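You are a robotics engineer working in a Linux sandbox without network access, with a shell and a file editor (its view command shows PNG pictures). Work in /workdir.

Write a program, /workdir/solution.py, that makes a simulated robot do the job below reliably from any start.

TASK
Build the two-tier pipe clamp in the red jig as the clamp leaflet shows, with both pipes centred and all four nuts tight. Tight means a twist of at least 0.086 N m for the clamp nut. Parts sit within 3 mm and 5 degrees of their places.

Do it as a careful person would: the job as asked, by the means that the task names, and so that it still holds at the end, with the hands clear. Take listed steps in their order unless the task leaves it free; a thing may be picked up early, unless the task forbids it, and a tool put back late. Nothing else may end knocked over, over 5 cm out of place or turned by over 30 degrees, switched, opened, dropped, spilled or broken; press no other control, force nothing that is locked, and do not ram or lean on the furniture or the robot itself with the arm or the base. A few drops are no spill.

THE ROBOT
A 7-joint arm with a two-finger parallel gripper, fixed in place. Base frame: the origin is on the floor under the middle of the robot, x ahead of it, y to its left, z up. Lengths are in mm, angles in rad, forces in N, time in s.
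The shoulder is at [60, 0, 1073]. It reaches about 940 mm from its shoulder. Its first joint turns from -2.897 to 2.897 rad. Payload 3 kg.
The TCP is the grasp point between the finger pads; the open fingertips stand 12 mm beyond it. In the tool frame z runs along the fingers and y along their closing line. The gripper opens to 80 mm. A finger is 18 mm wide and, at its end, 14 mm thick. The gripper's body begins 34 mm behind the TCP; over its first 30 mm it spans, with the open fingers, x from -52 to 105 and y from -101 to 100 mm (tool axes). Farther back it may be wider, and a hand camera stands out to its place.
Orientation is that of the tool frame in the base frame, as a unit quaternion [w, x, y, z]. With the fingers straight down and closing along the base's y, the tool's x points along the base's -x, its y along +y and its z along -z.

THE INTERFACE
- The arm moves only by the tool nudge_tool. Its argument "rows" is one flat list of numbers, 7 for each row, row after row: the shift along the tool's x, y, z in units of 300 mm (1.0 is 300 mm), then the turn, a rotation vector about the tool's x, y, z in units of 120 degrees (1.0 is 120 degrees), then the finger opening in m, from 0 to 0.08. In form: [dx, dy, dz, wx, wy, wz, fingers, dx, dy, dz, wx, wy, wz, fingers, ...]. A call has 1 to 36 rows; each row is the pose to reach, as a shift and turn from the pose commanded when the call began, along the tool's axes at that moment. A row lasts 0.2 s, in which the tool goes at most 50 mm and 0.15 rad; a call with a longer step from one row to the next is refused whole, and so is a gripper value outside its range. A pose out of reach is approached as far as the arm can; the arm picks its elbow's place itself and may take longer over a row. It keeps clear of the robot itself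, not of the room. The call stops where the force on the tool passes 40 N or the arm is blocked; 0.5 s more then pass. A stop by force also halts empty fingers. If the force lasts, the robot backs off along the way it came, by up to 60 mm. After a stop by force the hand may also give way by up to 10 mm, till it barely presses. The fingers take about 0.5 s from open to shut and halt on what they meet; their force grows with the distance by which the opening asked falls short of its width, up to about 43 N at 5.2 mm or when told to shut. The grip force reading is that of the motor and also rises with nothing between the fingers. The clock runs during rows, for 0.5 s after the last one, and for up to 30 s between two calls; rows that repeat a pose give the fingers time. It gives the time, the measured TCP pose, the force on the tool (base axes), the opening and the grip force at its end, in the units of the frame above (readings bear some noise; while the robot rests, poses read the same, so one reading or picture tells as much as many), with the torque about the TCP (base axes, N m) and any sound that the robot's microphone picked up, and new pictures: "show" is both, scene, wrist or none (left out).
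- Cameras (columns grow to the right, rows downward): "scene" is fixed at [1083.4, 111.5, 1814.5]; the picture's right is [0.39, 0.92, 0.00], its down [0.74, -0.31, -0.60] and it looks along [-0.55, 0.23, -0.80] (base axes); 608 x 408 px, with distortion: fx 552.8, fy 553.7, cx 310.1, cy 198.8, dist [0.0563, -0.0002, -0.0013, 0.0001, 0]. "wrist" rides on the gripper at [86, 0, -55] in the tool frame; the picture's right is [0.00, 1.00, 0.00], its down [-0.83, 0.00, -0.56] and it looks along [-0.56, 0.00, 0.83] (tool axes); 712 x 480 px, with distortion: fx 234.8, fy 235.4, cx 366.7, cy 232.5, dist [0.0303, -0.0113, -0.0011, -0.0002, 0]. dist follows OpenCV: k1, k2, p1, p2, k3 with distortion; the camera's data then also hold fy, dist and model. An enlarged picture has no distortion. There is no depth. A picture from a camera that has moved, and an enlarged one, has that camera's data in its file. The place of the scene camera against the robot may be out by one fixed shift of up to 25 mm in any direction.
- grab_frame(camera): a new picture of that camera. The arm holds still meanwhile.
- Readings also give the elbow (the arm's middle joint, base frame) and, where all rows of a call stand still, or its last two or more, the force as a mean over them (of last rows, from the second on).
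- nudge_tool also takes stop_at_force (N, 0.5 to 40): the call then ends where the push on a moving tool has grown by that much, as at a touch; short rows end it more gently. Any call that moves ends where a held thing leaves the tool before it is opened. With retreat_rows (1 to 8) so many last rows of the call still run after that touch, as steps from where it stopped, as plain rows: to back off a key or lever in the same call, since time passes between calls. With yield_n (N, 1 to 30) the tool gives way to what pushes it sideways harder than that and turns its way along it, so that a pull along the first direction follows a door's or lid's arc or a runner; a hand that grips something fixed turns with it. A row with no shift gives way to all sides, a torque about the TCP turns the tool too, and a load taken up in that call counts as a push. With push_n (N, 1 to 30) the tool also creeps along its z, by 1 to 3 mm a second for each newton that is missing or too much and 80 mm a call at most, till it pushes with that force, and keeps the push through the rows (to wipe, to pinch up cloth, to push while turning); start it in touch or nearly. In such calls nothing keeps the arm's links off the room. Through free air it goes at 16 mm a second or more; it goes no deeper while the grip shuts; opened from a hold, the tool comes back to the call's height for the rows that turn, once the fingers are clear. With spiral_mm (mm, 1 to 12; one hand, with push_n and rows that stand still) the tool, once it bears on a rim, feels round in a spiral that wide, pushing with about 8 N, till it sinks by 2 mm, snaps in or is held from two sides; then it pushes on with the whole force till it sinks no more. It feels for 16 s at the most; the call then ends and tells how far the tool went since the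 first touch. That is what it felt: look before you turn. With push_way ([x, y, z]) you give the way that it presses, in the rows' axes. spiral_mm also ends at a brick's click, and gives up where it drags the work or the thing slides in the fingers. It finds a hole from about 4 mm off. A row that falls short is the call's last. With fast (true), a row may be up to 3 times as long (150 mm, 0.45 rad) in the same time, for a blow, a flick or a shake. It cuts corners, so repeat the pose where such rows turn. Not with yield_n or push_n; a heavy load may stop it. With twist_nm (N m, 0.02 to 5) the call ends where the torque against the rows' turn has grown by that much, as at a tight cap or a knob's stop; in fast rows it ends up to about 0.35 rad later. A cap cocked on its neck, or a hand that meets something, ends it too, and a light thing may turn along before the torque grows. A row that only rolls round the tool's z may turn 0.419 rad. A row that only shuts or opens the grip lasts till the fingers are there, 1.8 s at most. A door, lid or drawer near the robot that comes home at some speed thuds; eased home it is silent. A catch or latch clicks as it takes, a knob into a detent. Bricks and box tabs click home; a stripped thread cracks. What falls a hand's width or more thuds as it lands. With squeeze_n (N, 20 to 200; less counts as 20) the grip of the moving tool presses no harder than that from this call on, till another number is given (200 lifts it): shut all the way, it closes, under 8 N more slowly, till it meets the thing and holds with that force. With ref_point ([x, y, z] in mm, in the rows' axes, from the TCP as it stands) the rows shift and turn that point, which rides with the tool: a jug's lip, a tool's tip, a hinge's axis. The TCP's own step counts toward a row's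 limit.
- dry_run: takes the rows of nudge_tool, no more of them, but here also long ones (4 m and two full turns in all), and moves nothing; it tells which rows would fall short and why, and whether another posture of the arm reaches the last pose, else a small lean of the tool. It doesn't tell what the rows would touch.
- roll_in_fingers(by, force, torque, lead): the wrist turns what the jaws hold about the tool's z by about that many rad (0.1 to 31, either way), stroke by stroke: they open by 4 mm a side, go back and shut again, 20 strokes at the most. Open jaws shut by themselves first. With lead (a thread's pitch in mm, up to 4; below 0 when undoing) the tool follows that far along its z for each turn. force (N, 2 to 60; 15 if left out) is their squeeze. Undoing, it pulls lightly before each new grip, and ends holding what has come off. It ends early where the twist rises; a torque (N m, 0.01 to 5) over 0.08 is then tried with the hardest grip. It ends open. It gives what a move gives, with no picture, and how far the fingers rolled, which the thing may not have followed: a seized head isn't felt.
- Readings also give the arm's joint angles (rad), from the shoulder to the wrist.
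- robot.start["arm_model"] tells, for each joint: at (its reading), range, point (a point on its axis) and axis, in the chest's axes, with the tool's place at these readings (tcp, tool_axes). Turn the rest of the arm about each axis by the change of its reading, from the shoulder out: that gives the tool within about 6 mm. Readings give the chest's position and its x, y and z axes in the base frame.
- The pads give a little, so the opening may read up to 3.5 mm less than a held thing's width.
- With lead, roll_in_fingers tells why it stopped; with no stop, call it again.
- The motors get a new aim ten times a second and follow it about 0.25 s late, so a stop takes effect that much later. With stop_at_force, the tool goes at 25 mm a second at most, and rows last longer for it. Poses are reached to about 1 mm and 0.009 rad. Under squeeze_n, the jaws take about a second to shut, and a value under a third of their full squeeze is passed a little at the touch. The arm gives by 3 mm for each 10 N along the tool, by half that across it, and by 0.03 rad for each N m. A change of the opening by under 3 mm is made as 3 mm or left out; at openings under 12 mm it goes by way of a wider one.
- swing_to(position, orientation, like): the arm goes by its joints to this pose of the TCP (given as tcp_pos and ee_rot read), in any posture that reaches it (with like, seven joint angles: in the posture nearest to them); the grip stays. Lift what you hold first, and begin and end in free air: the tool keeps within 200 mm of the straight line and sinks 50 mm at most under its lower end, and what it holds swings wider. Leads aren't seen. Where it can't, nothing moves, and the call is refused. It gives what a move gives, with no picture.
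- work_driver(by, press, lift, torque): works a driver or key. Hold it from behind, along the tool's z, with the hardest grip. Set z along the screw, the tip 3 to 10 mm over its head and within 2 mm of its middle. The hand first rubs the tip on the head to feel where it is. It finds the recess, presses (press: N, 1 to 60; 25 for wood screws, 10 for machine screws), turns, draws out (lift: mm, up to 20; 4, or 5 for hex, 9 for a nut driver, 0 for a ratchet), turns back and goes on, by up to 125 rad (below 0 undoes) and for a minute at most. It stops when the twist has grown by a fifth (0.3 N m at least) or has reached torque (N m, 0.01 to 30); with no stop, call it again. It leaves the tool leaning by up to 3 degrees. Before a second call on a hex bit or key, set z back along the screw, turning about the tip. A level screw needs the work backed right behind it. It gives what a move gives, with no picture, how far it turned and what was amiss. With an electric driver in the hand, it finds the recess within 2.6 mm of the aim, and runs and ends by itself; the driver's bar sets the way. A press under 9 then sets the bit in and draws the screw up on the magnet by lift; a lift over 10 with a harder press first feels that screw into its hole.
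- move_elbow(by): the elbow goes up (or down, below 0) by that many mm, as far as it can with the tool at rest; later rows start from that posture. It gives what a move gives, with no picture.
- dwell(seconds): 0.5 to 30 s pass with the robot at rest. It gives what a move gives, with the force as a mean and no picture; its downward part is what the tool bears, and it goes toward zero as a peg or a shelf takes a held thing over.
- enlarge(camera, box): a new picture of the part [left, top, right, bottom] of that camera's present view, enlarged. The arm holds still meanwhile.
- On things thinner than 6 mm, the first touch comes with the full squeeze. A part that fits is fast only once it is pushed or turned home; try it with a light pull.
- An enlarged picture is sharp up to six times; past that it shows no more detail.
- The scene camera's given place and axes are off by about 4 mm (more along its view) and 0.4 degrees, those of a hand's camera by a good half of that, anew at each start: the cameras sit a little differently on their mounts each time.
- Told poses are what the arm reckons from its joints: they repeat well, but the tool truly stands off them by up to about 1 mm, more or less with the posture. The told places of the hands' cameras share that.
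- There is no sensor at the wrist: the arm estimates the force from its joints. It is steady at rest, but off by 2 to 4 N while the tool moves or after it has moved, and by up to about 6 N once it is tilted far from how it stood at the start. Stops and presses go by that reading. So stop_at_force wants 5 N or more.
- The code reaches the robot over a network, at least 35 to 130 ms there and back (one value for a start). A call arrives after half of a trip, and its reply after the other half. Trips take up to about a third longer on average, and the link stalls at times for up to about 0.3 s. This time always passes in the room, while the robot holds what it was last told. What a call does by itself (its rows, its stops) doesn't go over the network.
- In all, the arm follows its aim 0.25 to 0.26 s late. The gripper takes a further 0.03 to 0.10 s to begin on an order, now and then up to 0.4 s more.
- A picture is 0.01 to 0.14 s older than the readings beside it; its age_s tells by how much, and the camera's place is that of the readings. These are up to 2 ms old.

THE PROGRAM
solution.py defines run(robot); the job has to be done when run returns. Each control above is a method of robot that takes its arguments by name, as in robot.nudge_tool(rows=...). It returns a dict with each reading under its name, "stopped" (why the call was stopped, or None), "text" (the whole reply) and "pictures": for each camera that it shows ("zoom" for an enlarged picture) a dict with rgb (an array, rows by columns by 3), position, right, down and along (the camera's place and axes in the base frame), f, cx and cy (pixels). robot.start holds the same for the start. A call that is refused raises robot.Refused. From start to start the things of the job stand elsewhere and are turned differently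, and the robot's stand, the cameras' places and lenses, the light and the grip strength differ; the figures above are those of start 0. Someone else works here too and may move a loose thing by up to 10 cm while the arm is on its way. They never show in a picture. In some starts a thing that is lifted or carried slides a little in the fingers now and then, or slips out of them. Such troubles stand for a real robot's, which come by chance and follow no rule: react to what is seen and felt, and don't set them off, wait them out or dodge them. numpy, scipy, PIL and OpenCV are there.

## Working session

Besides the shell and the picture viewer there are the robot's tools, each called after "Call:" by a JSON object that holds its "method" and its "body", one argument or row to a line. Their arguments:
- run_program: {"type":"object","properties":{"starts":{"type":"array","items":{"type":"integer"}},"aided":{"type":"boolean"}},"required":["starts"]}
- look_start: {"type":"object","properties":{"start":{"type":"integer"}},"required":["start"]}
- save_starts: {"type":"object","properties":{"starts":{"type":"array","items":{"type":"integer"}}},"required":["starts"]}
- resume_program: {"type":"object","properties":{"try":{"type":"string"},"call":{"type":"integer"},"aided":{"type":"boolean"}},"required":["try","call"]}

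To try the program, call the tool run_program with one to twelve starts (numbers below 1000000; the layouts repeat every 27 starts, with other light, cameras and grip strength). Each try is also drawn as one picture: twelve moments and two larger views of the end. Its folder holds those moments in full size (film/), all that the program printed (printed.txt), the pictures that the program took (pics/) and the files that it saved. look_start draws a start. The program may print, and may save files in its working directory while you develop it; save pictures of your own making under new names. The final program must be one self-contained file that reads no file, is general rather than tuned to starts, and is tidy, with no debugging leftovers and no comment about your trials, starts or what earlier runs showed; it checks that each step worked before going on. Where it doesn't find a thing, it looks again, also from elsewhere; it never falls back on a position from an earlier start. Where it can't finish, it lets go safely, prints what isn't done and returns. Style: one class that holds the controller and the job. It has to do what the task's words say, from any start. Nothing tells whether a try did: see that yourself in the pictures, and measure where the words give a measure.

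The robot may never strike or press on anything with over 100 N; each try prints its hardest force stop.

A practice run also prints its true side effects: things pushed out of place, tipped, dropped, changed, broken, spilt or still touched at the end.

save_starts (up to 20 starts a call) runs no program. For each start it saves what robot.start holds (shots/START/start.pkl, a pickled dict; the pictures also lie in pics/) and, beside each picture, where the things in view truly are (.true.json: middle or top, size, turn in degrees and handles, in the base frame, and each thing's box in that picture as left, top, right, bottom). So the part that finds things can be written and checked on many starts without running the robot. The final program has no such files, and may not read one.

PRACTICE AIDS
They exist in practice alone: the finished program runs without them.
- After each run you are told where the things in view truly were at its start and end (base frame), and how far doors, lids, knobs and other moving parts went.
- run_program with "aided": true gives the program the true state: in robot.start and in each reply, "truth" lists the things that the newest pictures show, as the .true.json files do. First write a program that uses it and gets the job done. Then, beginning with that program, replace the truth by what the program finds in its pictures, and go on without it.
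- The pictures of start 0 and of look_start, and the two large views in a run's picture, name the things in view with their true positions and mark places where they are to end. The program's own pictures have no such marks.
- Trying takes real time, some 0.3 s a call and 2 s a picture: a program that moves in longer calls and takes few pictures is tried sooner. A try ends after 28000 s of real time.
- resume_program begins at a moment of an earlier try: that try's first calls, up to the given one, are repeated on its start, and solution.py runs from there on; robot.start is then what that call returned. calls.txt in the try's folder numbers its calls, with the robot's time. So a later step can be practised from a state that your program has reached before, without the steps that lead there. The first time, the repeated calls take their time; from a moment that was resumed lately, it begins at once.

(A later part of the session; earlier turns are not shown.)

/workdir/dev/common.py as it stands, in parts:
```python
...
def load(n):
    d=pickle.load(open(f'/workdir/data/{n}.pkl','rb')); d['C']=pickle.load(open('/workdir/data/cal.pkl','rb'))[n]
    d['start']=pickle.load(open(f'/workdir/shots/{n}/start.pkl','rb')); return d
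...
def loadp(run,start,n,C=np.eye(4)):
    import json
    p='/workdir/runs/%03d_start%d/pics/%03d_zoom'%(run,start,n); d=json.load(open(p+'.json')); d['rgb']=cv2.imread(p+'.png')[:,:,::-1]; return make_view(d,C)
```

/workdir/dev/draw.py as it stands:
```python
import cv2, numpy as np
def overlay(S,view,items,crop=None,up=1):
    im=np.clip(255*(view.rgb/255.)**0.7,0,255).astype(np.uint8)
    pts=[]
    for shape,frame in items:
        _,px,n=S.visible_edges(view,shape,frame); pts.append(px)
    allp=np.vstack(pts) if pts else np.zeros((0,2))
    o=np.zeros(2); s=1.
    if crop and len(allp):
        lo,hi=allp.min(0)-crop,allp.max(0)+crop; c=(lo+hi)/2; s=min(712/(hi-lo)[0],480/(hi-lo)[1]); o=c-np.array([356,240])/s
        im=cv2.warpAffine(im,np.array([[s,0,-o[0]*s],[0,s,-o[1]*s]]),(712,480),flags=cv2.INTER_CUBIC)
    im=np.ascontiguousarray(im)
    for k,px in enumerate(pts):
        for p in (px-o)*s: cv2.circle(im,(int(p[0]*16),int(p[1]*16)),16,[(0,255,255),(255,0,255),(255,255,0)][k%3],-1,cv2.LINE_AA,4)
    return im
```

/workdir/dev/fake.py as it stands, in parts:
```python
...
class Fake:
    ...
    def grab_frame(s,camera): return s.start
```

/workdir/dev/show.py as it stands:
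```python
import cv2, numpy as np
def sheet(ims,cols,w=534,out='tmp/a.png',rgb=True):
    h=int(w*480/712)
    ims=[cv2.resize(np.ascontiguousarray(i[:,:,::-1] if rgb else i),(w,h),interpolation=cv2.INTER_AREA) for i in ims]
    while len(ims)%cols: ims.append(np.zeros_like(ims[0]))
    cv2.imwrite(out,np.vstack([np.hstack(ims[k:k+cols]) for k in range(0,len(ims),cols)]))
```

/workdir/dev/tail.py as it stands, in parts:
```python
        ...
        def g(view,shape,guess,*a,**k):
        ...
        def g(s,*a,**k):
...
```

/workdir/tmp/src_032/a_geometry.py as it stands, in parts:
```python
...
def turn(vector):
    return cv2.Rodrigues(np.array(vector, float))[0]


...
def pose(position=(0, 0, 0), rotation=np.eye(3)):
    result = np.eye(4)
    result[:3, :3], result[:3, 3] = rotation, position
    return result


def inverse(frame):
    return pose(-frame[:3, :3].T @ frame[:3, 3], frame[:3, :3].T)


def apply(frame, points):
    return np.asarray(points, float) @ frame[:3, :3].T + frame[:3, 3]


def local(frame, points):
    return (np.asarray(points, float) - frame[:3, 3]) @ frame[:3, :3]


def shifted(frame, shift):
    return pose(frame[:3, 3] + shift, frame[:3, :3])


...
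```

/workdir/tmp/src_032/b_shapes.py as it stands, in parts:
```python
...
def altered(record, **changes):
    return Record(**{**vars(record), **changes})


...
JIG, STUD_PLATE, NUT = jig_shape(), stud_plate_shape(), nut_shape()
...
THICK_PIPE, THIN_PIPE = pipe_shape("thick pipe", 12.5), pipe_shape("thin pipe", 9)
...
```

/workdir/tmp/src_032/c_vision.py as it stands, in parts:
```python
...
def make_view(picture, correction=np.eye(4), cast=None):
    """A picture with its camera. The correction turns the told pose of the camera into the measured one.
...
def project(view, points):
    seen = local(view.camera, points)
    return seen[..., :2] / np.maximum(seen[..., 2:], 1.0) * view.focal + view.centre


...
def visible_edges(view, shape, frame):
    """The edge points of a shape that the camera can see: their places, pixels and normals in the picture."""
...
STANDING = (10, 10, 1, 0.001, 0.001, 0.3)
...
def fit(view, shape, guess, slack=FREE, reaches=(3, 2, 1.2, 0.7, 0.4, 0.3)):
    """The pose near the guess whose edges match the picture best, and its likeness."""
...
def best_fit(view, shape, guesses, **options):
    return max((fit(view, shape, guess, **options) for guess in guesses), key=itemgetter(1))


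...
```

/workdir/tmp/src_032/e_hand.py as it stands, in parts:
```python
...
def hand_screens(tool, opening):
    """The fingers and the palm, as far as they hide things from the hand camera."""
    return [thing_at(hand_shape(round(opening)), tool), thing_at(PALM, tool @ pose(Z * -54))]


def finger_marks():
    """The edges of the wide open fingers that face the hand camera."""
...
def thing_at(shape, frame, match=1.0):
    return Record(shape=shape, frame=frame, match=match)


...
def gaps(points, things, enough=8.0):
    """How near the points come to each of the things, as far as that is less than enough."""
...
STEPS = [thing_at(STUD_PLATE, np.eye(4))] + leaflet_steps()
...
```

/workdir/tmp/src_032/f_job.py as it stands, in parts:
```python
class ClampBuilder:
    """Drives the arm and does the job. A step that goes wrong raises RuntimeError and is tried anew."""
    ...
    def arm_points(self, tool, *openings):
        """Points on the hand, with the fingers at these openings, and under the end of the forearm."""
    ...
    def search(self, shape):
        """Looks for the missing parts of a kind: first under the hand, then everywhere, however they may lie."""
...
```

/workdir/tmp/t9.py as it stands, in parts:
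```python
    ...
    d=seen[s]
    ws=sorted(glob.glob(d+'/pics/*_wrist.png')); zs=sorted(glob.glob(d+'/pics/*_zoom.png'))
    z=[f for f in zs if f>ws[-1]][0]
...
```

```bash
cd /workdir && cat runs/033_start154/log.txt | cut -c1-260 | head -70; cat dev/contact.py; ls runs/032_start160/pics | grep png | tr '\n' ' ' | sed 's/_zoom.png//g'
```

```text
import cv2,numpy as np,glob,re,sys
d='/workdir/runs/%s/'%sys.argv[1]; t0,t1,st=map(float,sys.argv[2:5]); W=int(sys.argv[5]) if len(sys.argv)>5 else 200
calls=[l.split() for l in open(d+'calls.txt')]
pics=sorted(glob.glob(d+'pics/*zoom.png'),key=lambda f:int(re.search(r'(\d+)_zoom',f)[1]))
T=[float(c[1]) for c in calls if c[3]=='enlarge']; ims=[]
for t,p in [(t,p) for t,p in zip(T,pics) if t0<=t<=t1][::int(st)]:
    im=cv2.resize(cv2.imread(p),(W,W*27//40),interpolation=cv2.INTER_AREA); cv2.putText(im,'%s t%d'%(re.search(r'(\d+)_zoom',p)[1],t),(2,14),0,.45,(0,255,255),1); ims.append(im)
n=1600//W
while len(ims)%n: ims.append(ims[0]*0)
cv2.imwrite('/workdir/tmp/%s.png'%(sys.argv[6] if len(sys.argv)>6 else 'a'),np.vstack([np.hstack(ims[i:i+n]) for i in range(0,len(ims),n)]))
000_scene.png 000_wrist.png 002 004_scene.png 007_wrist.png 008 013 014 015 016 017 018 019 025 026 027 028 029 031 035 036 037 038 040 041 042 043 045 046 047 051 052 053 054 055 056 057 058 059 061 062 063 067 068 069 070 074 075 078 083 094 097 098 107 108 113 123 127 128 137 138 143 153 156 157 166 167 172 180 183 184 195 196 201 207 210 211 220 221 226 233 236 237 246 247 251 261 264 265 274 275 279 289 292 293 302 303 307 317 320 321 329 330 335 344 347 348 356 357 362 371 374 375 386 387 391 401 404 405 413 414 419 428 431 432 440 441 447 456 459 460 467 468 474 485 488 489 498 499 504 520 524 525 534 538 541 548 558 568 577 580 581 589 593 596 603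 612 623 632 635 636 645 649 652 659 668 671 672 678 682 685 692 693 cat: runs/033_start154/log.txt: No such file or directory
```

```bash
cd /workdir && cat runs/034_start154/log.txt | cut -c1-250 | head -70; grep -E "^(13[0-9]|1[4-9][0-9]|20[0-9]|21[0-9]|22[0-9]) " runs/032_start160/calls.txt | awk '{printf "%s:%s:%s ",$1,$2,substr($4,1,5)}'
```

```text
   0.0 start [0.97, -0.787, 0.93, 2.405, 0.623, 1.33, 1.557] wt -2.87 strain 65.4
   0.9   v1 best_fit fingers m0.77 d [-2.1 -0.1  4.4] a0.1 at [-145.2  359.1 1101.5] y179.9 t180.0
   2.2  travel [ 146.3  601.1 1116.2] wt -0.73 z [-0.2 -2.2 -9.8]
   2.2    DRY would fall short: row 3, 6, 7, 8, 9, 10, 11, 12 (row 3: the arm would meet the robot's body; short by 20.0 mm and 0.07 rad; another posture of the arm reaches the last pose)
   2.2   -> False [0.97, -0.787, 0.93, 2.405, 0.623, 1.33, 1.557]
   2.2  travel [ 135.3  459.5 1116.2] wt 2.44 z [ 0.2  2.2 -9.8]
   2.2    DRY would fall short: row 10, 11, 12, 13, 14, 15, 16, 17, 18, 19, 20, 21, 22, 23, 24, 25, 26, 27, 28, 29, 30, 31, 32, 33 (row 10: the arm would meet the robot's body; short by 4.0 mm and 0.052 rad; anothe
   2.2   -> False [0.97, -0.787, 0.93, 2.405, 0.623, 1.33, 1.557]
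   2.2  travel [ 135.6  531.3 1123.3] wt -0.73 z [  0.1  -0.2 -10. ]
   2.2    DRY would fall short: row 3, 6, 7, 8, 9, 10, 11, 12 (row 3: the arm would meet the robot's body; short by 9.0 mm and 0.035 rad; another posture of the arm reaches the last pose)
   2.2   -> False [0.97, -0.787, 0.93, 2.405, 0.623, 1.33, 1.557]
   2.2  travel [ 146.   529.3 1123.3] wt 2.43 z [ -0.1   0.2 -10. ]
   2.2    DRY would fall short: row 8, 10, 14, 15, 16, 17, 18, 19, 20, 21, 22, 23, 24, 25, 26, 27, 28, 29, 30, 31, 32, 33 (row 8: the arm would meet the robot's body; short by 5.0 mm and 0.07 rad; another posture o
   2.2   -> False [0.97, -0.787, 0.93, 2.405, 0.623, 1.33, 1.557]
   2.2  travel [ 125.   392.4 1095.2] wt 2.44 z [ 0.5  4.  -9.1]
   2.2    DRY would fall short: row 15, 16, 17, 18, 19, 20, 21, 22, 23, 24, 25, 26, 27, 28, 29, 30, 31, 32, 33 (row 15: the arm would meet the robot's body; short by 8.0 mm and 0.14 rad; another posture of the arm 
   2.2   -> False [0.97, -0.787, 0.93, 2.405, 0.623, 1.33, 1.557]
   2.2  travel [ 125.   461.5 1116.3] wt -0.73 z [ 0.4  1.8 -9.8]
   2.2    DRY would fall short: row 4, 5, 6, 7, 8, 9, 10, 11 (row 4: the arm would meet the robot's body; short by 17.0 mm and 0.087 rad; another posture of the arm reaches the last pose)
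   2.2   -> False [0.97, -0.787, 0.93, 2.405, 0.623, 1.33, 1.557]
   2.2  travel [ 114.7  394.4 1095.3] wt -0.73 z [ 0.7  3.6 -9.3]
   2.2    DRY would fall short: row 6, 7, 8, 9, 10, 11 (row 6: the arm would meet the robot's body; short by 24.0 mm and 0.14 rad; another posture of the arm reaches the last pose)
   2.2   -> False [0.97, -0.787, 0.93, 2.405, 0.623, 1.33, 1.557]
   2.2  travel [ 171.2  605.4 1116.2] wt -0.70 z [-0.2 -2.2 -9.8]
   2.2    DRY would fall short: row 3, 6, 7, 8, 9, 10, 11, 12 (row 3: the arm would meet the robot's body; short by 22.0 mm and 0.07 rad; another posture of the arm reaches the last pose)
   2.2   -> False [0.97, -0.787, 0.93, 2.405, 0.623, 1.33, 1.557]
   2.2  travel [ 173.2  537.4 1122.8] wt 2.47 z [ -0.2   0.2 -10. ]
   2.2    DRY would fall short: row 8, 10, 11, 12, 13, 14, 15, 16, 17, 18, 19, 20, 21, 22, 23, 24, 25, 26, 27, 28, 29, 30, 31, 32, 33 (row 8: the arm would meet the robot's body; short by 11.0 mm and 0.14 rad; anot
   2.2   -> False [0.97, -0.787, 0.93, 2.405, 0.623, 1.33, 1.557]
   6.2    before dwell [-178.0, 322.3, 1096.9]
   6.2    call dwell {'seconds': 0.8} ->  t 7.6 tcp [-177.8, 322.3, 1097.0] F [-0.3, -0.6, -1.1] T [0.1, -0.05, -0.05] gap 80.0 q7 1.059
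   7.6 clock: 7.6
tcp_pos: [-177.8, 322.3, 1097.0]
ee_rot: [0.001, -0.061, 0.998, 0.0]
wrist_force: [-0.3, -0.6, -1.1]
mean force: [-0.33, -0.61, -1.33]
ft_torque: [0.1, -0.05, -0.05]
finger_gap: 80.0
grip_force: 0.1
joint angles: [0.436, -1.717, 0.929, 2.337, 1.199, 2.126, 1.059]
elbow: [-258.1, -75.0, 1076.0]
chest position: [-0.2, 0.1, 1072.9]
chest axes: [[1.0, 0.0, 0.0], [0.0, 1.0, 0.0], [0.0, 0.0, 1.0]]
   7.6 Traceback (most recent call last):
  File "solution.py", line 1757, in run
    try: MODE(b,log)
         ~~~~^^^^^^^
  File "solution.py", line 1769, in MODE
    try: b.calibrate_camera(); b.find_jig()
                               ~~~~~~~~~~^^
  File "solution.py", line 1062, in find_jig
    self.move(self.carried(home, self.shoulder + turn(Z * swung) @ (home[:3, 3] - self.shoulder)))
    ~~~~~~~~~^^^^^^^^^^^^^^^^^^^^^^^^^^^^^^^^^^^^^^^^^^^^^^^^^^^^^^^^^^^^^^^^^^^^^^^^^^^^^^^^^^^^^
  File "solution.py", line 896, in move
    raise RuntimeError(stopped)
RuntimeError: the arm fell short

130:131.3:nudge 131:132.7:nudge 132:132.8:enlar 133:132.9:dry_r 134:135.7:nudge 135:135.7:enlar 136:135.9:enlar 137:137.1:nudge 138:137.8:nudge 139:138.6:nudge 140:139.4:nudge 141:142.2:nudge 142:143.1:nudge 143:144.1:nudge 144:144.2:enlar 145:144.5:enlar 146:145.5:nudge 147:145.6:dry_r 148:147.2:nudge 149:147.2:enlar 150:148.0:dry_r 151:148.8:nudge 152:150.3:nudge 153:152.6:nudge 154:153.6:nudge 155:155.0:nudge 156:155.0:enlar 157:155.8:dry_r 158:157.2:nudge 159:157.2:enlar 160:157.3:enlar 161:158.6:nudge 162:159.3:nudge 163:160.1:nudge 164:160.9:nudge 165:162.6:nudge 166:163.6:nudge 167:164.7:nudge 168:164.8:dry_r 169:167.6:nudge 170:167.7:enlar 171:168.1:enlar 172:169.2:nudge 173:169.3:dry_r 174:172.6:nudge 175:172.7:enlar 176:173.3:dry_r 177:174.0:nudge 178:175.6:nudge 179:177.1:nudge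 180:178.4:nudge 181:178.5:enlar 182:178.7:dry_r 183:180.2:nudge 184:180.3:enlar 185:180.4:enlar 186:181.5:nudge 187:182.2:nudge 188:183.1:nudge 189:183.9:nudge 190:186.6:nudge 191:187.4:nudge 192:188.4:nudge 193:188.4:enlar 194:188.8:enlar 195:189.7:nudge 196:189.8:dry_r 197:192.4:nudge 198:192.4:enlar 199:193.0:dry_r 200:193.9:nudge 201:194.7:nudge 202:196.0:nudge 203:197.5:nudge 204:198.9:nudge 205:198.9:enlar 206:199.1:dry_r 207:201.2:nudge 208:201.3:enlar 209:201.4:enlar 210:202.6:nudge 211:203.3:nudge 212:204.1:nudge 213:204.8:nudge 214:207.6:nudge 215:208.6:nudge 216:209.6:nudge 217:209.6:enlar 218:210.1:enlar 219:211.0:nudge 220:211.1:dry_r 221:213.2:nudge 222:213.3:enlar 223:213.7:dry_r 224:214.6:nudge 225:215.4:nudge 226:216.1:nudge 227:216.9:nudge 228:218.1:nudge 229:219.5:nudge 
```

```bash
cd /workdir && python3 dev/contact.py 032_start160 150 330 1 266
```

```text
(no output)
```

View /workdir/tmp/a.png

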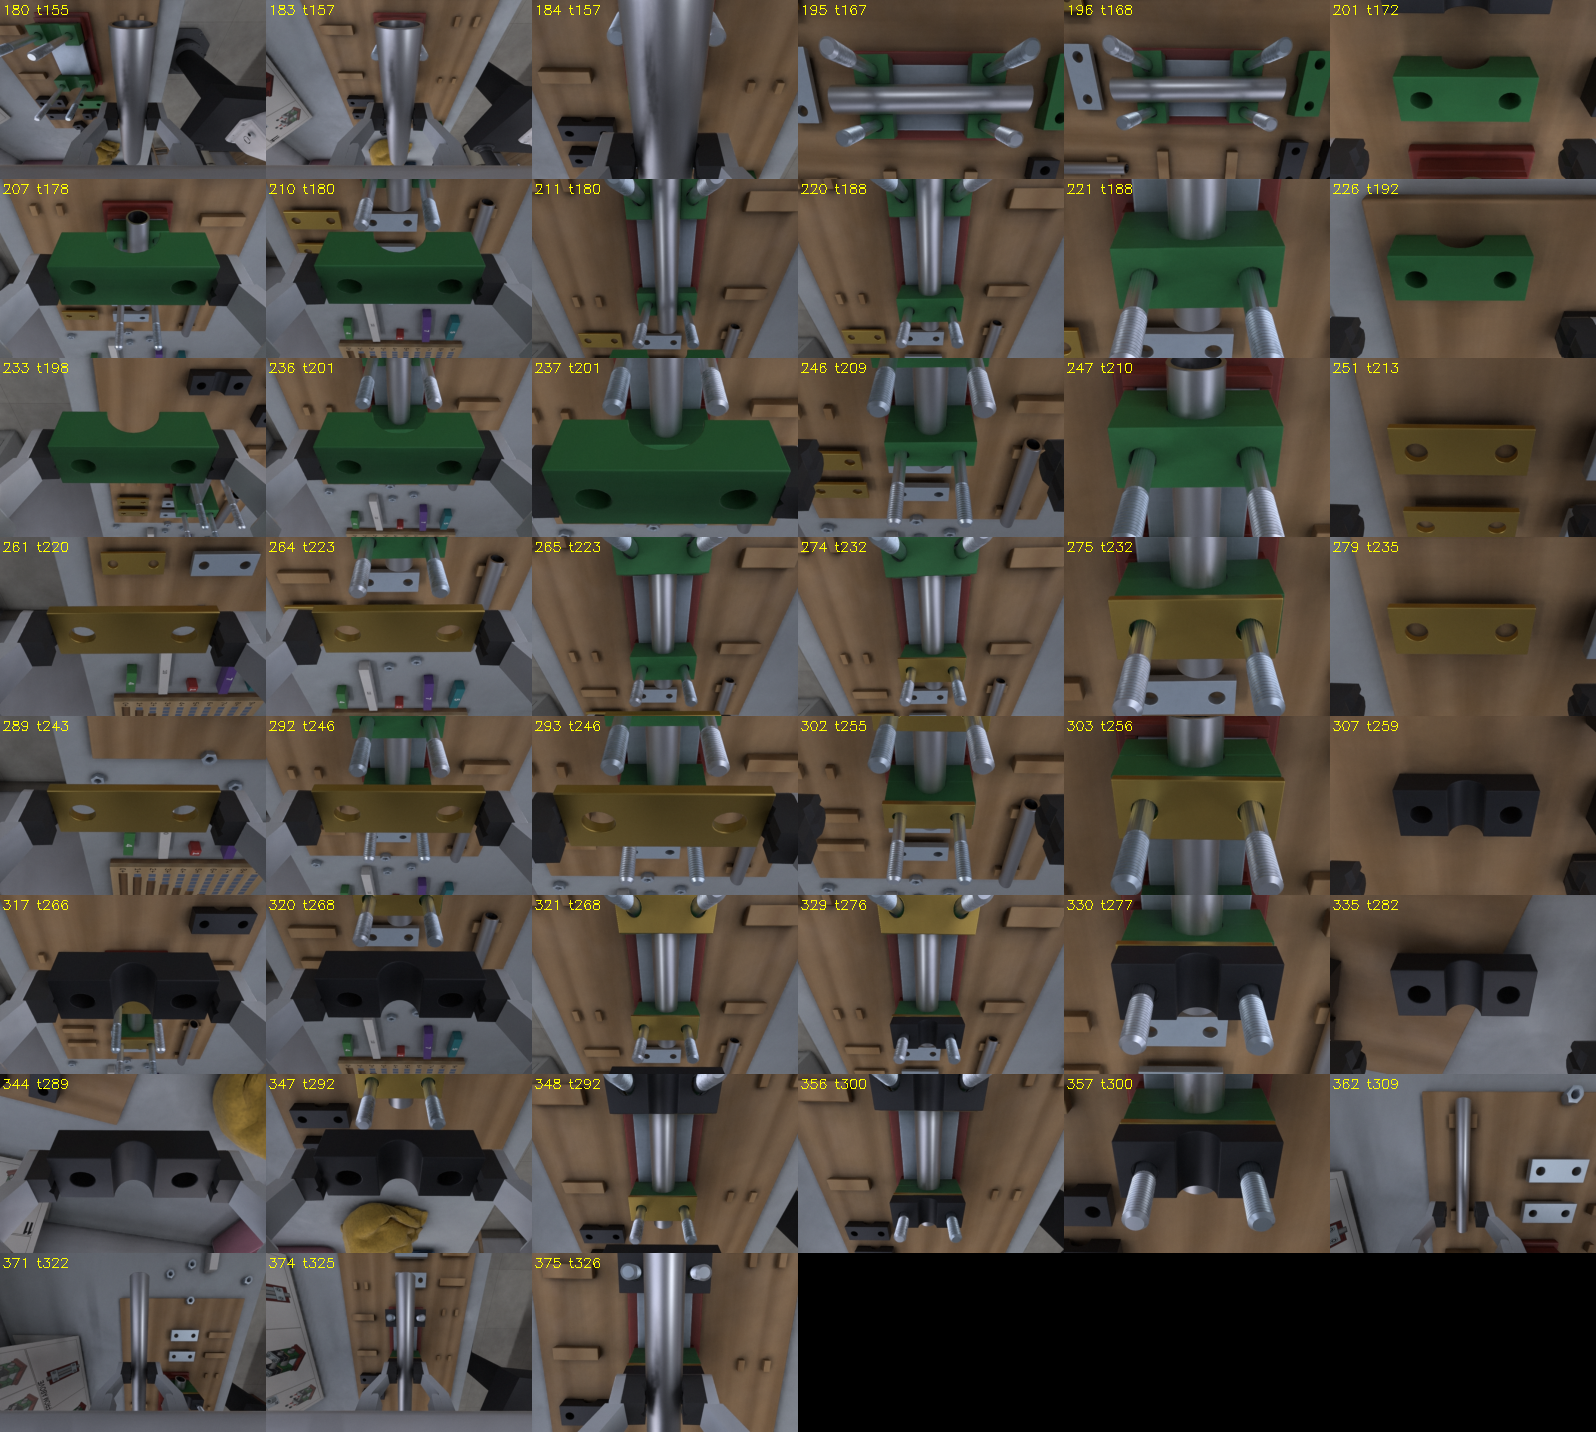

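```bash
cd /workdir && cat > tmp/t22.py <<'EOF'
import sys; sys.path.insert(0,'/workdir/dev')
from common import *
import json
def calib(run,start):
    d=json.load(open('/workdir/runs/%03d_start%d/pics/000_wrist.json'%(run,start)))
    v=loadp(run,start,2)
    s=pickle.load(open('/workdir/shots/%d/start.pkl'%start,'rb')); b=ClampBuilder(Record(start=s))
    tool=v.told@inverse(b.mount)
    guesses=[tool@pose(shift) for shift in product((0,-4,4),(0,-3,3),(0,-4,4,-8,8))]
    seen,m=best_fit(v,finger_marks(),guesses,slack=(5,5,5,.002,.002,.002))
    b.correction=inverse(v.told)@tool@inverse(seen)@v.camera
    return b,m
if __name__=='__main__':
    b,m=calib(32,160); print(m,b.correction[:3,3])
    clamp=pose((262,609,814.5),turn(Z*np.radians(6))); ims=[]
    for n,built in ((195,3),(196,3),(211,4),(220,5),(247,6),(265,6),(386,10),(387,10),(692,19),(693,19)):
        v=loadp(32,160,n,b.correction); parts=[thing_at(s.shape,clamp@s.frame) for s in STEPS[:max(built,4)]]
        v.screens=parts[1:]
        c,m=best_fit(v,STUD_PLATE,[shifted(clamp,(x,y,0)) for x,y in product((-3,0,3),repeat=2)],slack=STANDING)
        v.screens=[thing_at(s.shape,c@s.frame) for s in STEPS[:max(built,4)] if s.shape is not THICK_PIPE]
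        seat=c@STEPS[3].frame
        r=[fit(v,THICK_PIPE,seat@pose(X*x),slack=STANDING) for x in range(-9,10,3)]
        print(n,c[:3,3],'%.2f'%m,[('%.1f'%local(seat,f[:3,3])[0],'%.2f'%k) for f,k in r])
        f=max(r,key=lambda x:x[1])[0]
        im=np.ascontiguousarray(np.clip(255*(v.rgb/255.)**0.7,0,255).astype(np.uint8))
        for sh,fr,col in((THICK_PIPE,f,(0,255,255)),(STUD_PLATE,c,(255,255,0))):
            v.screens=[]
            for p in visible_edges(v,sh,fr)[1]: cv2.circle(im,(int(p[0]*16),int(p[1]*16)),14,col,-1,cv2.LINE_AA,4)
        if n in(195,196,211,387): ims.append(im)
    sheet(ims,2,712)
EOF
```

```text
(no output)
```

Call:
{"method": "save_starts", "body": {
  "starts": [151,152,153,155,156,157,158,159,160,161,162]
}}

```text
shots/151: start.pkl, pics/000_scene.true.json, pics/000_wrist.true.json
shots/152: start.pkl, pics/000_scene.true.json, pics/000_wrist.true.json
shots/153: start.pkl, pics/000_scene.true.json, pics/000_wrist.true.json
shots/155: start.pkl, pics/000_scene.true.json, pics/000_wrist.true.json
shots/156: start.pkl, pics/000_scene.true.json, pics/000_wrist.true.json
shots/157: start.pkl, pics/000_scene.true.json, pics/000_wrist.true.json
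shots/158: start.pkl, pics/000_scene.true.json, pics/000_wrist.true.json
shots/159: start.pkl, pics/000_scene.true.json, pics/000_wrist.true.json
shots/160: start.pkl, pics/000_scene.true.json, pics/000_wrist.true.json
shots/161: start.pkl, pics/000_scene.true.json, pics/000_wrist.true.json
shots/162: start.pkl, pics/000_scene.true.json, pics/000_wrist.true.json
```

```bash
cd /workdir && python3 tmp/t22.py
```

```text
0.8577664432923224 [-0.07  0.59  2.92]
195 [262.27 610.85 814.64] 0.64 [('-9.3', '0.28'), ('-8.1', '0.28'), ('-0.2', '0.72'), ('-0.2', '0.72'), ('-0.2', '0.72'), ('8.7', '0.29'), ('8.7', '0.29')]
196 [262.2  610.88 814.68] 0.60 [('-11.4', '0.24'), ('-7.0', '0.25'), ('-0.2', '0.61'), ('-0.2', '0.61'), ('-0.2', '0.61'), ('6.8', '0.26'), ('8.8', '0.26')]
211 [262.88 610.3  814.77] 0.52 [('-7.8', '0.36'), ('0.7', '0.81'), ('0.7', '0.81'), ('0.7', '0.81'), ('3.5', '0.62'), ('3.6', '0.62'), ('3.9', '0.62')]
220 [262.84 610.37 814.52] 0.49 [('-6.8', '0.35'), ('0.2', '0.77'), ('0.2', '0.77'), ('0.2', '0.77'), ('2.0', '0.65'), ('2.0', '0.65'), ('11.9', '0.37')]
247 [264.86 610.37 815.14] 0.63 [('-9.0', '0.89'), ('-5.7', '0.28'), ('-2.3', '0.76'), ('-2.3', '0.76'), ('4.7', '0.24'), ('5.4', '0.25'), ('9.1', '0.08')]
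265 [262.81 610.4  814.86] 0.55 [('-10.5', '0.34'), ('-0.4', '0.74'), ('-0.4', '0.74'), ('-0.4', '0.74'), ('-0.4', '0.74'), ('-0.2', '0.76'), ('10.9', '0.35')]
386 [262.3  611.04 814.39] 0.71 [('-8.4', '0.27'), ('-7.8', '0.26'), ('-0.2', '0.31'), ('-0.2', '0.31'), ('-0.2', '0.31'), ('5.5', '0.26'), ('8.4', '0.27')]
387 [262.3  610.97 814.47] 0.51 [('-10.0', '0.24'), ('-5.4', '0.23'), ('-0.2', '0.28'), ('-0.2', '0.28'), ('-0.1', '0.28'), ('3.0', '0.23'), ('8.6', '0.23')]
692 [262.02 609.55 814.31] 0.61 [('-7.3', '0.64'), ('-4.7', '0.68'), ('-3.0', '0.70'), ('-0.0', '0.69'), ('3.0', '0.69'), ('6.0', '0.72'), ('6.0', '0.72')]
693 [262.05 609.69 814.43] 0.58 [('-6.4', '0.69'), ('-6.0', '0.70'), ('-3.0', '0.73'), ('-0.0', '0.72'), ('3.0', '0.72'), ('6.0', '0.71'), ('5.6', '0.69')]
```

View /workdir/tmp/a.png

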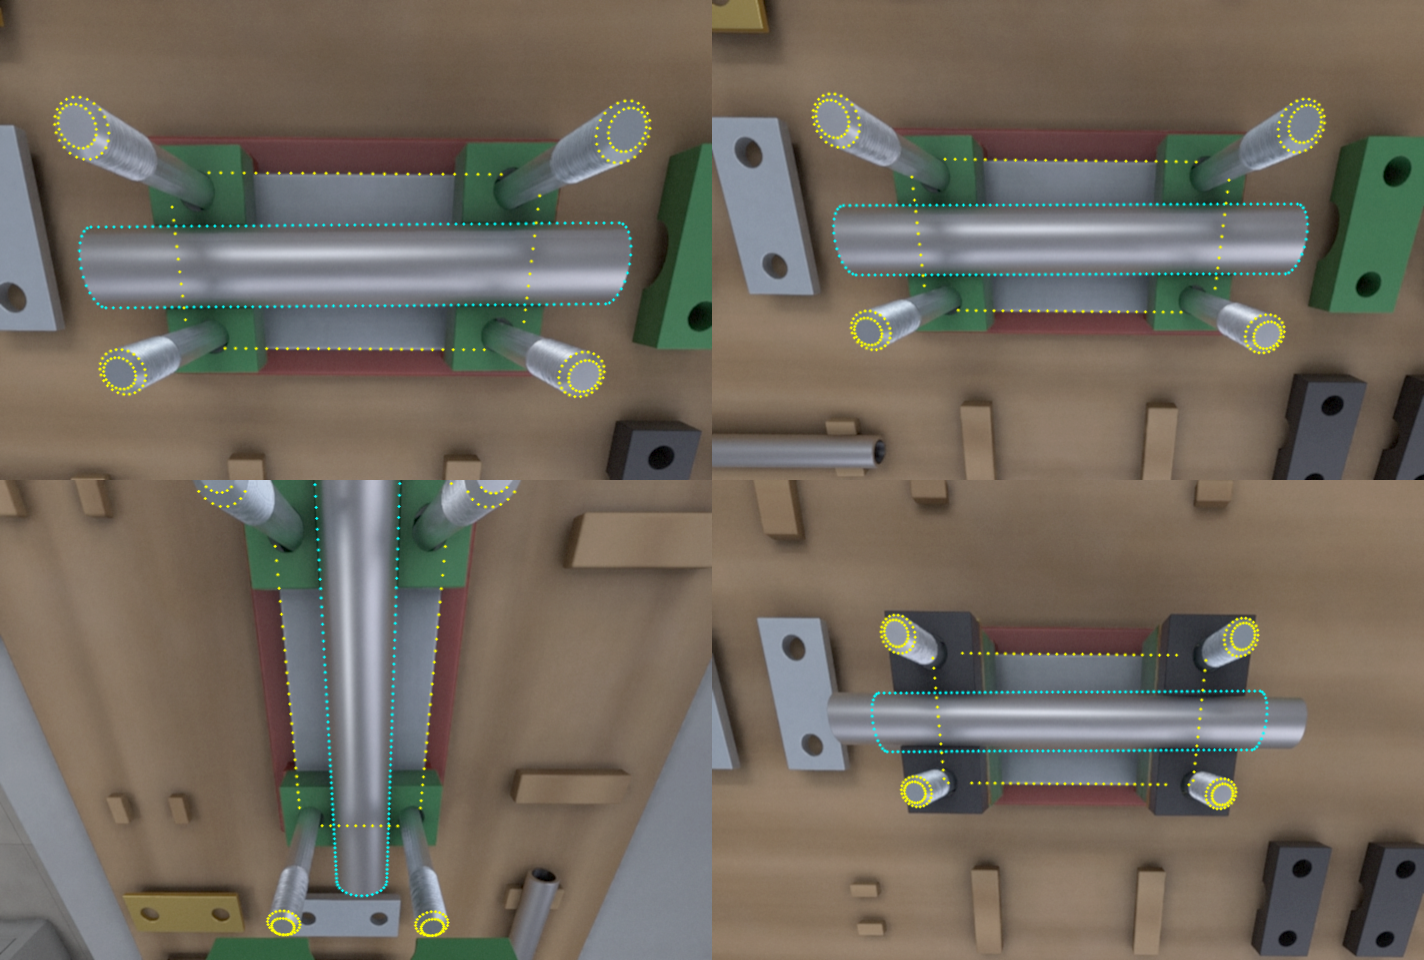

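```bash
cd /workdir && cat > tmp/t23.py <<'EOF'
import sys; sys.path.insert(0,'/workdir/dev'); sys.path.insert(0,'/workdir/tmp')
from t22 import *
b,m=calib(32,160)
clamp=pose((262,609.5,814.5),turn(Z*np.radians(6))); ims=[]
L=[(265,6),(274,7),(275,7),(302,8),(303,8),(321,8),(329,9),(330,9),(348,9),(356,10),(357,10),(405,11),(413,12),(414,12),(432,12),(440,13),(441,13),(460,13),(467,14),(468,14),(489,14),(498,15),(499,15),(524,15),(525,15),(534,15),(580,16),(581,16),(635,17),(636,17),(671,18),(672,18),(692,19)]
for n,built in L:
    v=loadp(32,160,n,b.correction); tool=v.told@inverse(b.mount); hs=hand_screens(tool,70 if built<15 else 17)
    v.screens=hs+[thing_at(s.shape,clamp@s.frame) for s in STEPS[1:built]]
    c,m=best_fit(v,STUD_PLATE,[shifted(clamp,(x,y,0)) for x,y in product((-3,0,3),repeat=2)],slack=STANDING)
    if m<.3: c=clamp
    v.screens=hs+[thing_at(s.shape,c@s.frame) for s in STEPS[:built] if s.shape is not THICK_PIPE]
    seat=c@STEPS[3].frame
    ends=altered(THICK_PIPE,rods=[]); k=len(visible_edges(v,ends,seat)[0])
    r=[fit(v,THICK_PIPE,seat@pose(X*x),slack=STANDING) for x in range(-9,10,3)]
    f,mm=max(r,key=lambda x:x[1])
    print(n,c[:3,3],'%.2f'%m,'endpts',k,'%.1f'%local(seat,f[:3,3])[0],'%.2f'%mm)
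    im=np.ascontiguousarray(np.clip(255*(v.rgb/255.)**0.7,0,255).astype(np.uint8))
    for p in visible_edges(v,THICK_PIPE,seat)[1]: cv2.circle(im,(int(p[0]*16),int(p[1]*16)),14,(0,255,255),-1,cv2.LINE_AA,4)
    cv2.putText(im,str(n),(5,25),0,.9,(255,255,0),2)
    if k>6 and n>280: ims.append(im)
sheet(ims[-12:],3,520)
EOF
python3 tmp/t23.py; ls runs/032_start160/film
```

```text
265 [262.81 610.4  814.86] 0.56 endpts 15 -0.2 0.76
274 [262.78 610.33 814.81] 0.59 endpts 15 -0.3 0.76
275 [262.72 610.3  814.78] 0.62 endpts 15 -0.3 0.85
302 [262.73 610.37 814.96] 0.45 endpts 5 -6.0 0.90
303 [262.74 610.29 814.7 ] 0.49 endpts 11 -9.0 0.93
321 [262.9  610.32 814.82] 0.63 endpts 15 -0.2 0.76
329 [262.79 610.53 814.61] 0.63 endpts 7 -9.0 0.78
330 [262.62 610.54 814.66] 0.67 endpts 7 -9.0 0.83
348 [261.19 610.4  814.95] 0.56 endpts 15 -0.1 0.76
356 [261.81 610.31 815.22] 0.59 endpts 7 6.0 0.80
357 [261.98 610.23 815.14] 0.75 endpts 7 0.2 0.89
405 [262.23 610.05 815.8 ] 0.43 endpts 0 -6.0 0.97
413 [261.83 610.28 815.49] 0.55 endpts 0 -2.8 0.91
414 [261.71 610.2  815.07] 0.63 endpts 0 9.0 0.97
432 [261.92 610.27 814.8 ] 0.64 endpts 0 3.0 0.83
440 [261.79 610.22 815.06] 0.58 endpts 0 9.0 0.88
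441 [261.95 610.27 815.11] 0.69 endpts 0 -9.0 0.00
460 [262.21 609.94 815.5 ] 0.52 endpts 0 -9.0 0.00
467 [262.   610.18 815.56] 0.49 endpts 0 -9.0 0.00
468 [261.96 610.08 815.09] 0.53 endpts 0 -9.0 0.00
489 [261.62 610.12 815.11] 0.57 endpts 0 6.0 0.87
498 [261.7  610.4  814.92] 0.39 endpts 0 -9.0 0.83
499 [261.8  610.3  814.96] 0.60 endpts 0 -9.0 0.00
524 [262.17 609.79 815.22] 0.73 endpts 0 -9.0 0.00
525 [261.98 610.22 815.52] 0.52 endpts 0 -9.0 0.00
534 [262.  609.5 814.5] 0.24 endpts 0 -9.0 0.00
580 [260.87 608.97 814.59] 0.63 endpts 0 -9.0 0.00
581 [261.47 609.08 815.01] 0.54 endpts 0 0.0 0.77
635 [262.33 609.09 815.6 ] 0.55 endpts 0 -9.0 0.00
636 [262.66 609.13 815.89] 0.54 endpts 0 -9.0 0.00
671 [262.31 608.65 815.3 ] 0.44 endpts 0 -9.0 0.00
672 [262.21 608.55 814.86] 0.47 endpts 0 -3.0 0.88
692 [262.01 609.53 814.29] 0.57 endpts 0 6.0 0.72
00_0s.png
01_35s.png
02_71s.png
03_103s.png
04_147s.png
05_203s.png
06_251s.png
07_344s.png
08_504s.png
09_741s.png
10_917s.png
11_1087s.png
```

View /workdir/tmp/a.png

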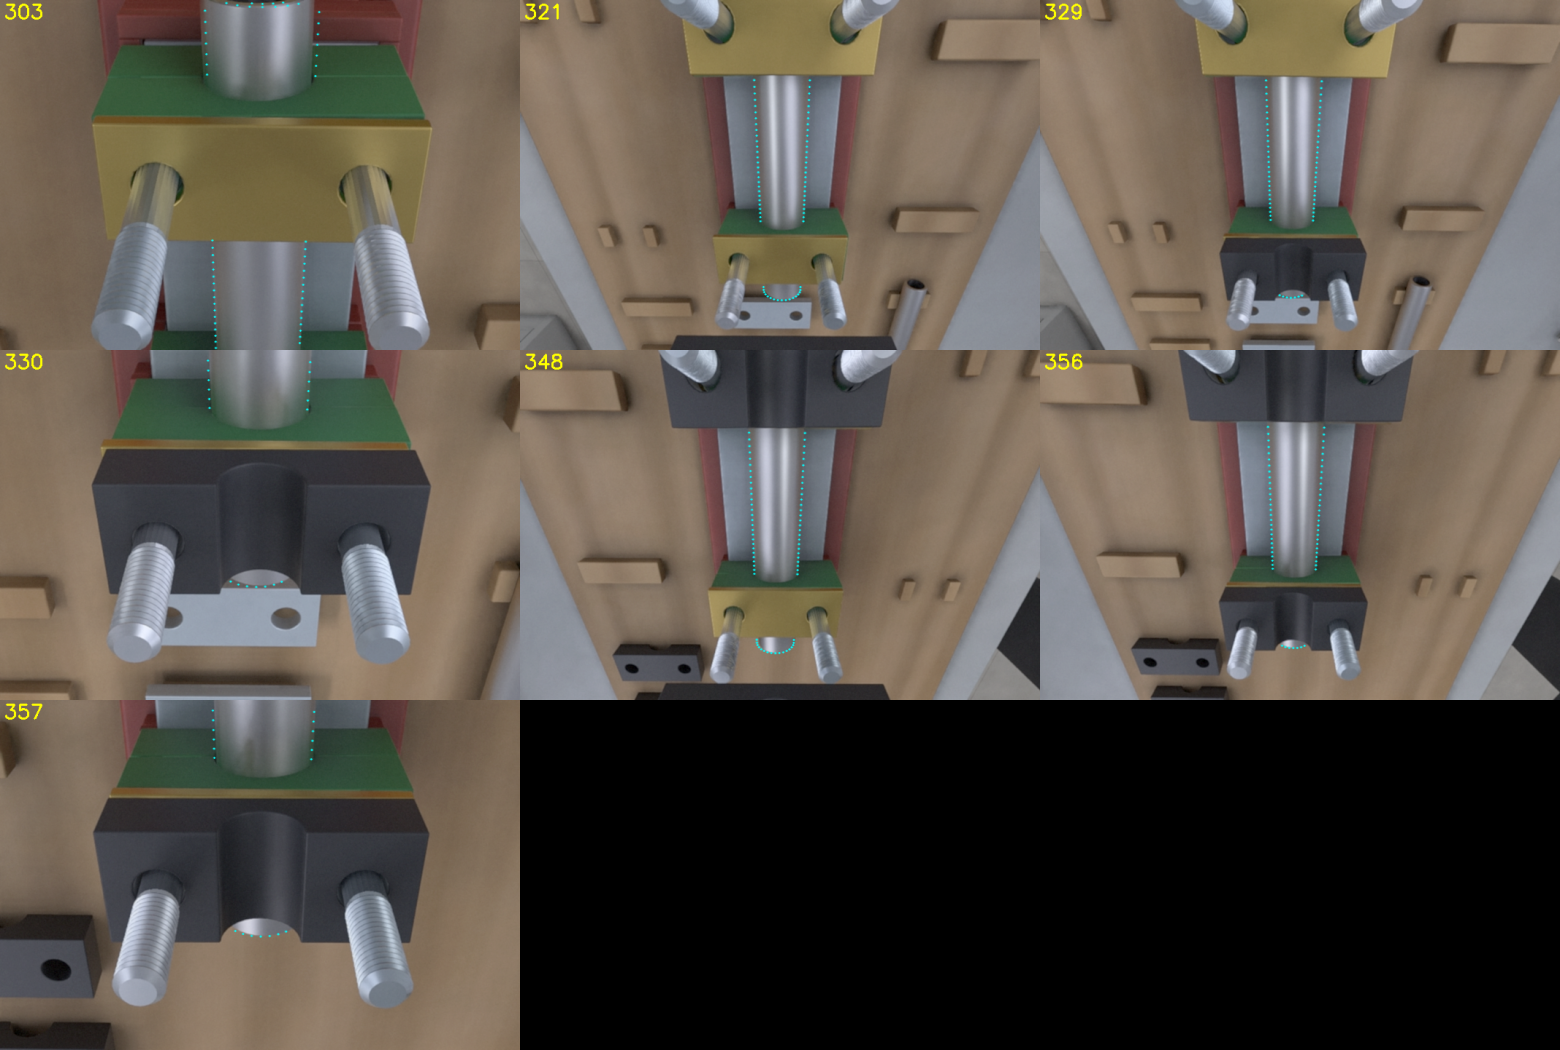

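```bash
cd /workdir && cat > tmp/t24.py <<'EOF'
import sys; sys.path.insert(0,'/workdir/dev'); sys.path.insert(0,'/workdir/tmp')
from t22 import *
import re
b,m=calib(32,160)
clamp=pose((262,609.5,814.5),turn(Z*np.radians(6)))
d='/workdir/runs/032_start160/'
T=[float(c.split()[1]) for c in open(d+'calls.txt') if 'enlarge' in c]
pics=sorted(int(re.search(r'(\d+)_zoom',f)[1]) for f in glob.glob(d+'pics/*zoom.png'))
pipes=[thing_at(s.shape,clamp@s.frame) for s in STEPS if s.shape.round]
for t,n in zip(T,pics):
    if t<300: continue
    j=json.load(open(d+'pics/%03d_zoom.json'%n)); told=pose(j['position'],Rotation.from_matrix(np.column_stack([j[a] for a in('right','down','along')])).as_matrix())
    tool=told@inverse(b.mount); g=tool@pose(Z*45)
    if g[2,3]<790: print(n,t,local(clamp,g[:3,3]),'x',g[:3,0]@clamp[:3,:3],'z',g[:3,2]@clamp[:3,:3],gaps(b.arm_points(g,80),pipes,60.))
v=make_view(pickle.load(open('/workdir/shots/160/start.pkl','rb'))['pictures']['scene'])
p=project(v,apply(clamp,(70,0,-10))).astype(int); print(p)
ims=[]
for f in sorted(glob.glob(d+'film/*.png'))[5:]:
    im=cv2.imread(f); print(im.shape,end=' '); s=im.shape[1]/608; q=(p*s).astype(int); r=int(30*s)
    c=cv2.resize(im[q[1]-r:q[1]+r,q[0]-r:q[0]+r],(390,390),interpolation=cv2.INTER_CUBIC); cv2.putText(c,f[-12:-4],(5,20),0,.7,(0,255,255),2); ims.append(c)
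ims.append(ims[0]*0)
cv2.imwrite('/workdir/tmp/a.png',np.vstack([np.hstack(ims[:4]),np.hstack(ims[4:8])]))
EOF
python3 tmp/t24.py
```

```text
362 309.5 [179.58 111.86 -49.65] x [ 0.93 -0.    0.36] z [ 0.36 -0.   -0.93] [42.33 29.71]
391 341.6 [-135.27   99.94  -49.33] x [ 1.  0. -0.] z [-0. -0. -1.] [25.79 18.02]
419 363.1 [-195.21   99.53  -48.78] x [ 1.  0. -0.] z [-0. -0. -1.] [60. 60.]
447 385.6 [141.58  -7.85 -47.13] x [ 1. -0. -0.] z [-0.  0. -1.] [8.63 3.83]
474 406.0 [195.01  -7.57 -47.32] x [ 1.    0.   -0.01] z [-0.01  0.   -1.  ] [57.75 57.32]
504 431.3 [282.52 -14.1  -51.71] x [ 0.83 -0.55 -0.  ] z [-0. -0. -1.] [60. 60.]
548 591.7 [342.79  33.67 -58.99] x [0.78 0.27 0.56] z [ 0.53  0.18 -0.83] [28.04  8.91]
568 611.9 [235.61 -83.37 -50.72] x [ 0.87  0.5  -0.  ] z [-0. -0. -1.] [60. 60.]
603 764.0 [365.62 -13.72 -58.16] x [-0.5  -0.78 -0.36] z [ 0.2   0.31 -0.93] [60. 60.]
623 784.8 [ 265.7  -110.96  -50.99] x [-0.51 -0.86 -0.  ] z [-0.  0. -1.] [60. 60.]
659 935.4 [ 330.69 -157.53  -60.86] x [-0.39 -0.92 -0.  ] z [ 0. -0. -1.] [60. 60.]
[338 201]
(400, 640, 3) (400, 640, 3) (400, 640, 3) (400, 640, 3) (400, 640, 3) (400, 640, 3) (400, 640, 3) 
```

View /workdir/tmp/a.png

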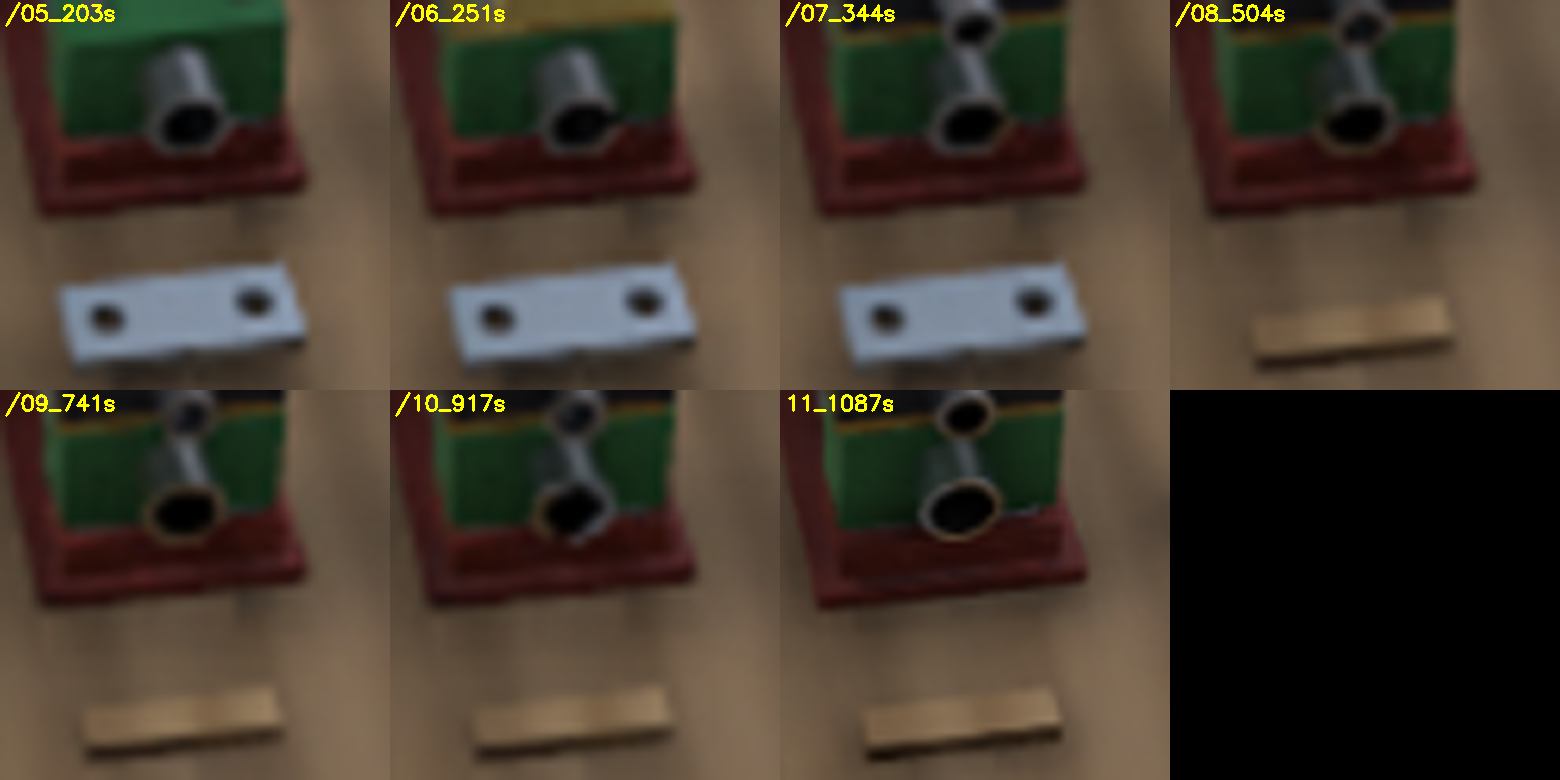

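```bash
cd /workdir && awk '$2>380 && $2<600' runs/032_start160/calls.txt | awk '{printf "%s:%s:%s ",$1,$2,substr($4,1,5)}'; cat > solution.py <<'EOF'
def run(robot):
    r=robot.grab_frame(camera='scene')
    t=r['truth']
    print(type(t), [x for x in (t if isinstance(t,list) else sum(t.values(),[])) if 'pipe' in str(x.get('name'))])
EOF
```

```text
399:380.6:nudge 400:380.7:enlar 401:381.2:enlar 402:382.2:nudge 403:382.2:dry_r 404:384.2:nudge 405:385.6:dwell 406:385.6:enlar 407:386.2:dry_r 408:387.1:nudge 409:387.9:nudge 410:388.7:nudge 411:389.4:nudge 412:390.6:nudge 413:392.1:nudge 414:393.4:nudge 415:393.5:enlar 416:393.6:dry_r 417:395.0:nudge 418:395.0:enlar 419:395.2:enlar 420:396.5:nudge 421:397.3:nudge 422:398.1:nudge 423:399.2:nudge 424:400.2:nudge 425:401.0:nudge 426:401.0:enlar 427:401.6:enlar 428:402.6:nudge 429:402.7:dry_r 430:404.6:nudge 431:405.9:dwell 432:406.0:enlar 433:406.5:dry_r 434:407.4:nudge 435:408.2:nudge 436:408.9:nudge 437:410.3:dwell 438:411.2:nudge 439:412.6:dwell 440:413.8:nudge 441:415.2:nudge 442:416.6:nudge 443:416.6:enlar 444:416.8:dry_r 445:418.9:nudge 446:419.0:enlar 447:419.1:enlar 448:420.3:nudge 449:421.1:nudge 450:421.9:nudge 451:422.6:nudge 452:423.8:nudge 453:424.8:nudge 454:425.5:nudge 455:425.6:enlar 456:426.1:enlar 457:427.0:nudge 458:427.1:dry_r 459:429.9:nudge 460:431.2:dwell 461:431.3:enlar 462:431.8:dry_r 463:432.7:nudge 464:434.1:dwell 465:434.9:nudge 466:436.3:dwell 467:437.1:nudge 468:437.8:nudge 469:439.2:dwell 470:440.4:nudge 471:441.7:dwell 472:442.7:nudge 473:444.2:dwell 474:445.7:nudge 475:447.1:dwell 476:447.2:enlar 477:447.3:dry_r 478:449.4:nudge 479:450.8:dwell 480:450.9:enlar 481:451.0:enlar 482:452.1:nudge 483:452.9:nudge 484:453.7:nudge 485:454.4:nudge 486:455.7:nudge 487:504.0:roll_ 488:506.1:nudge 489:506.2:enlar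 490:507.3:nudge 491:570.0:roll_ 492:570.1:enlar 493:571.2:nudge 494:581.8:roll_ 495:581.9:enlar 496:583.0:nudge 497:584.0:nudge 498:585.0:nudge 499:588.6:nudge 500:588.7:dry_r 501:591.6:nudge 502:591.7:enlar 503:595.0:dry_r 504:595.9:nudge 505:596.7:nudge 506:597.4:nudge 507:598.2:nudge 508:599.4:nudge 
```

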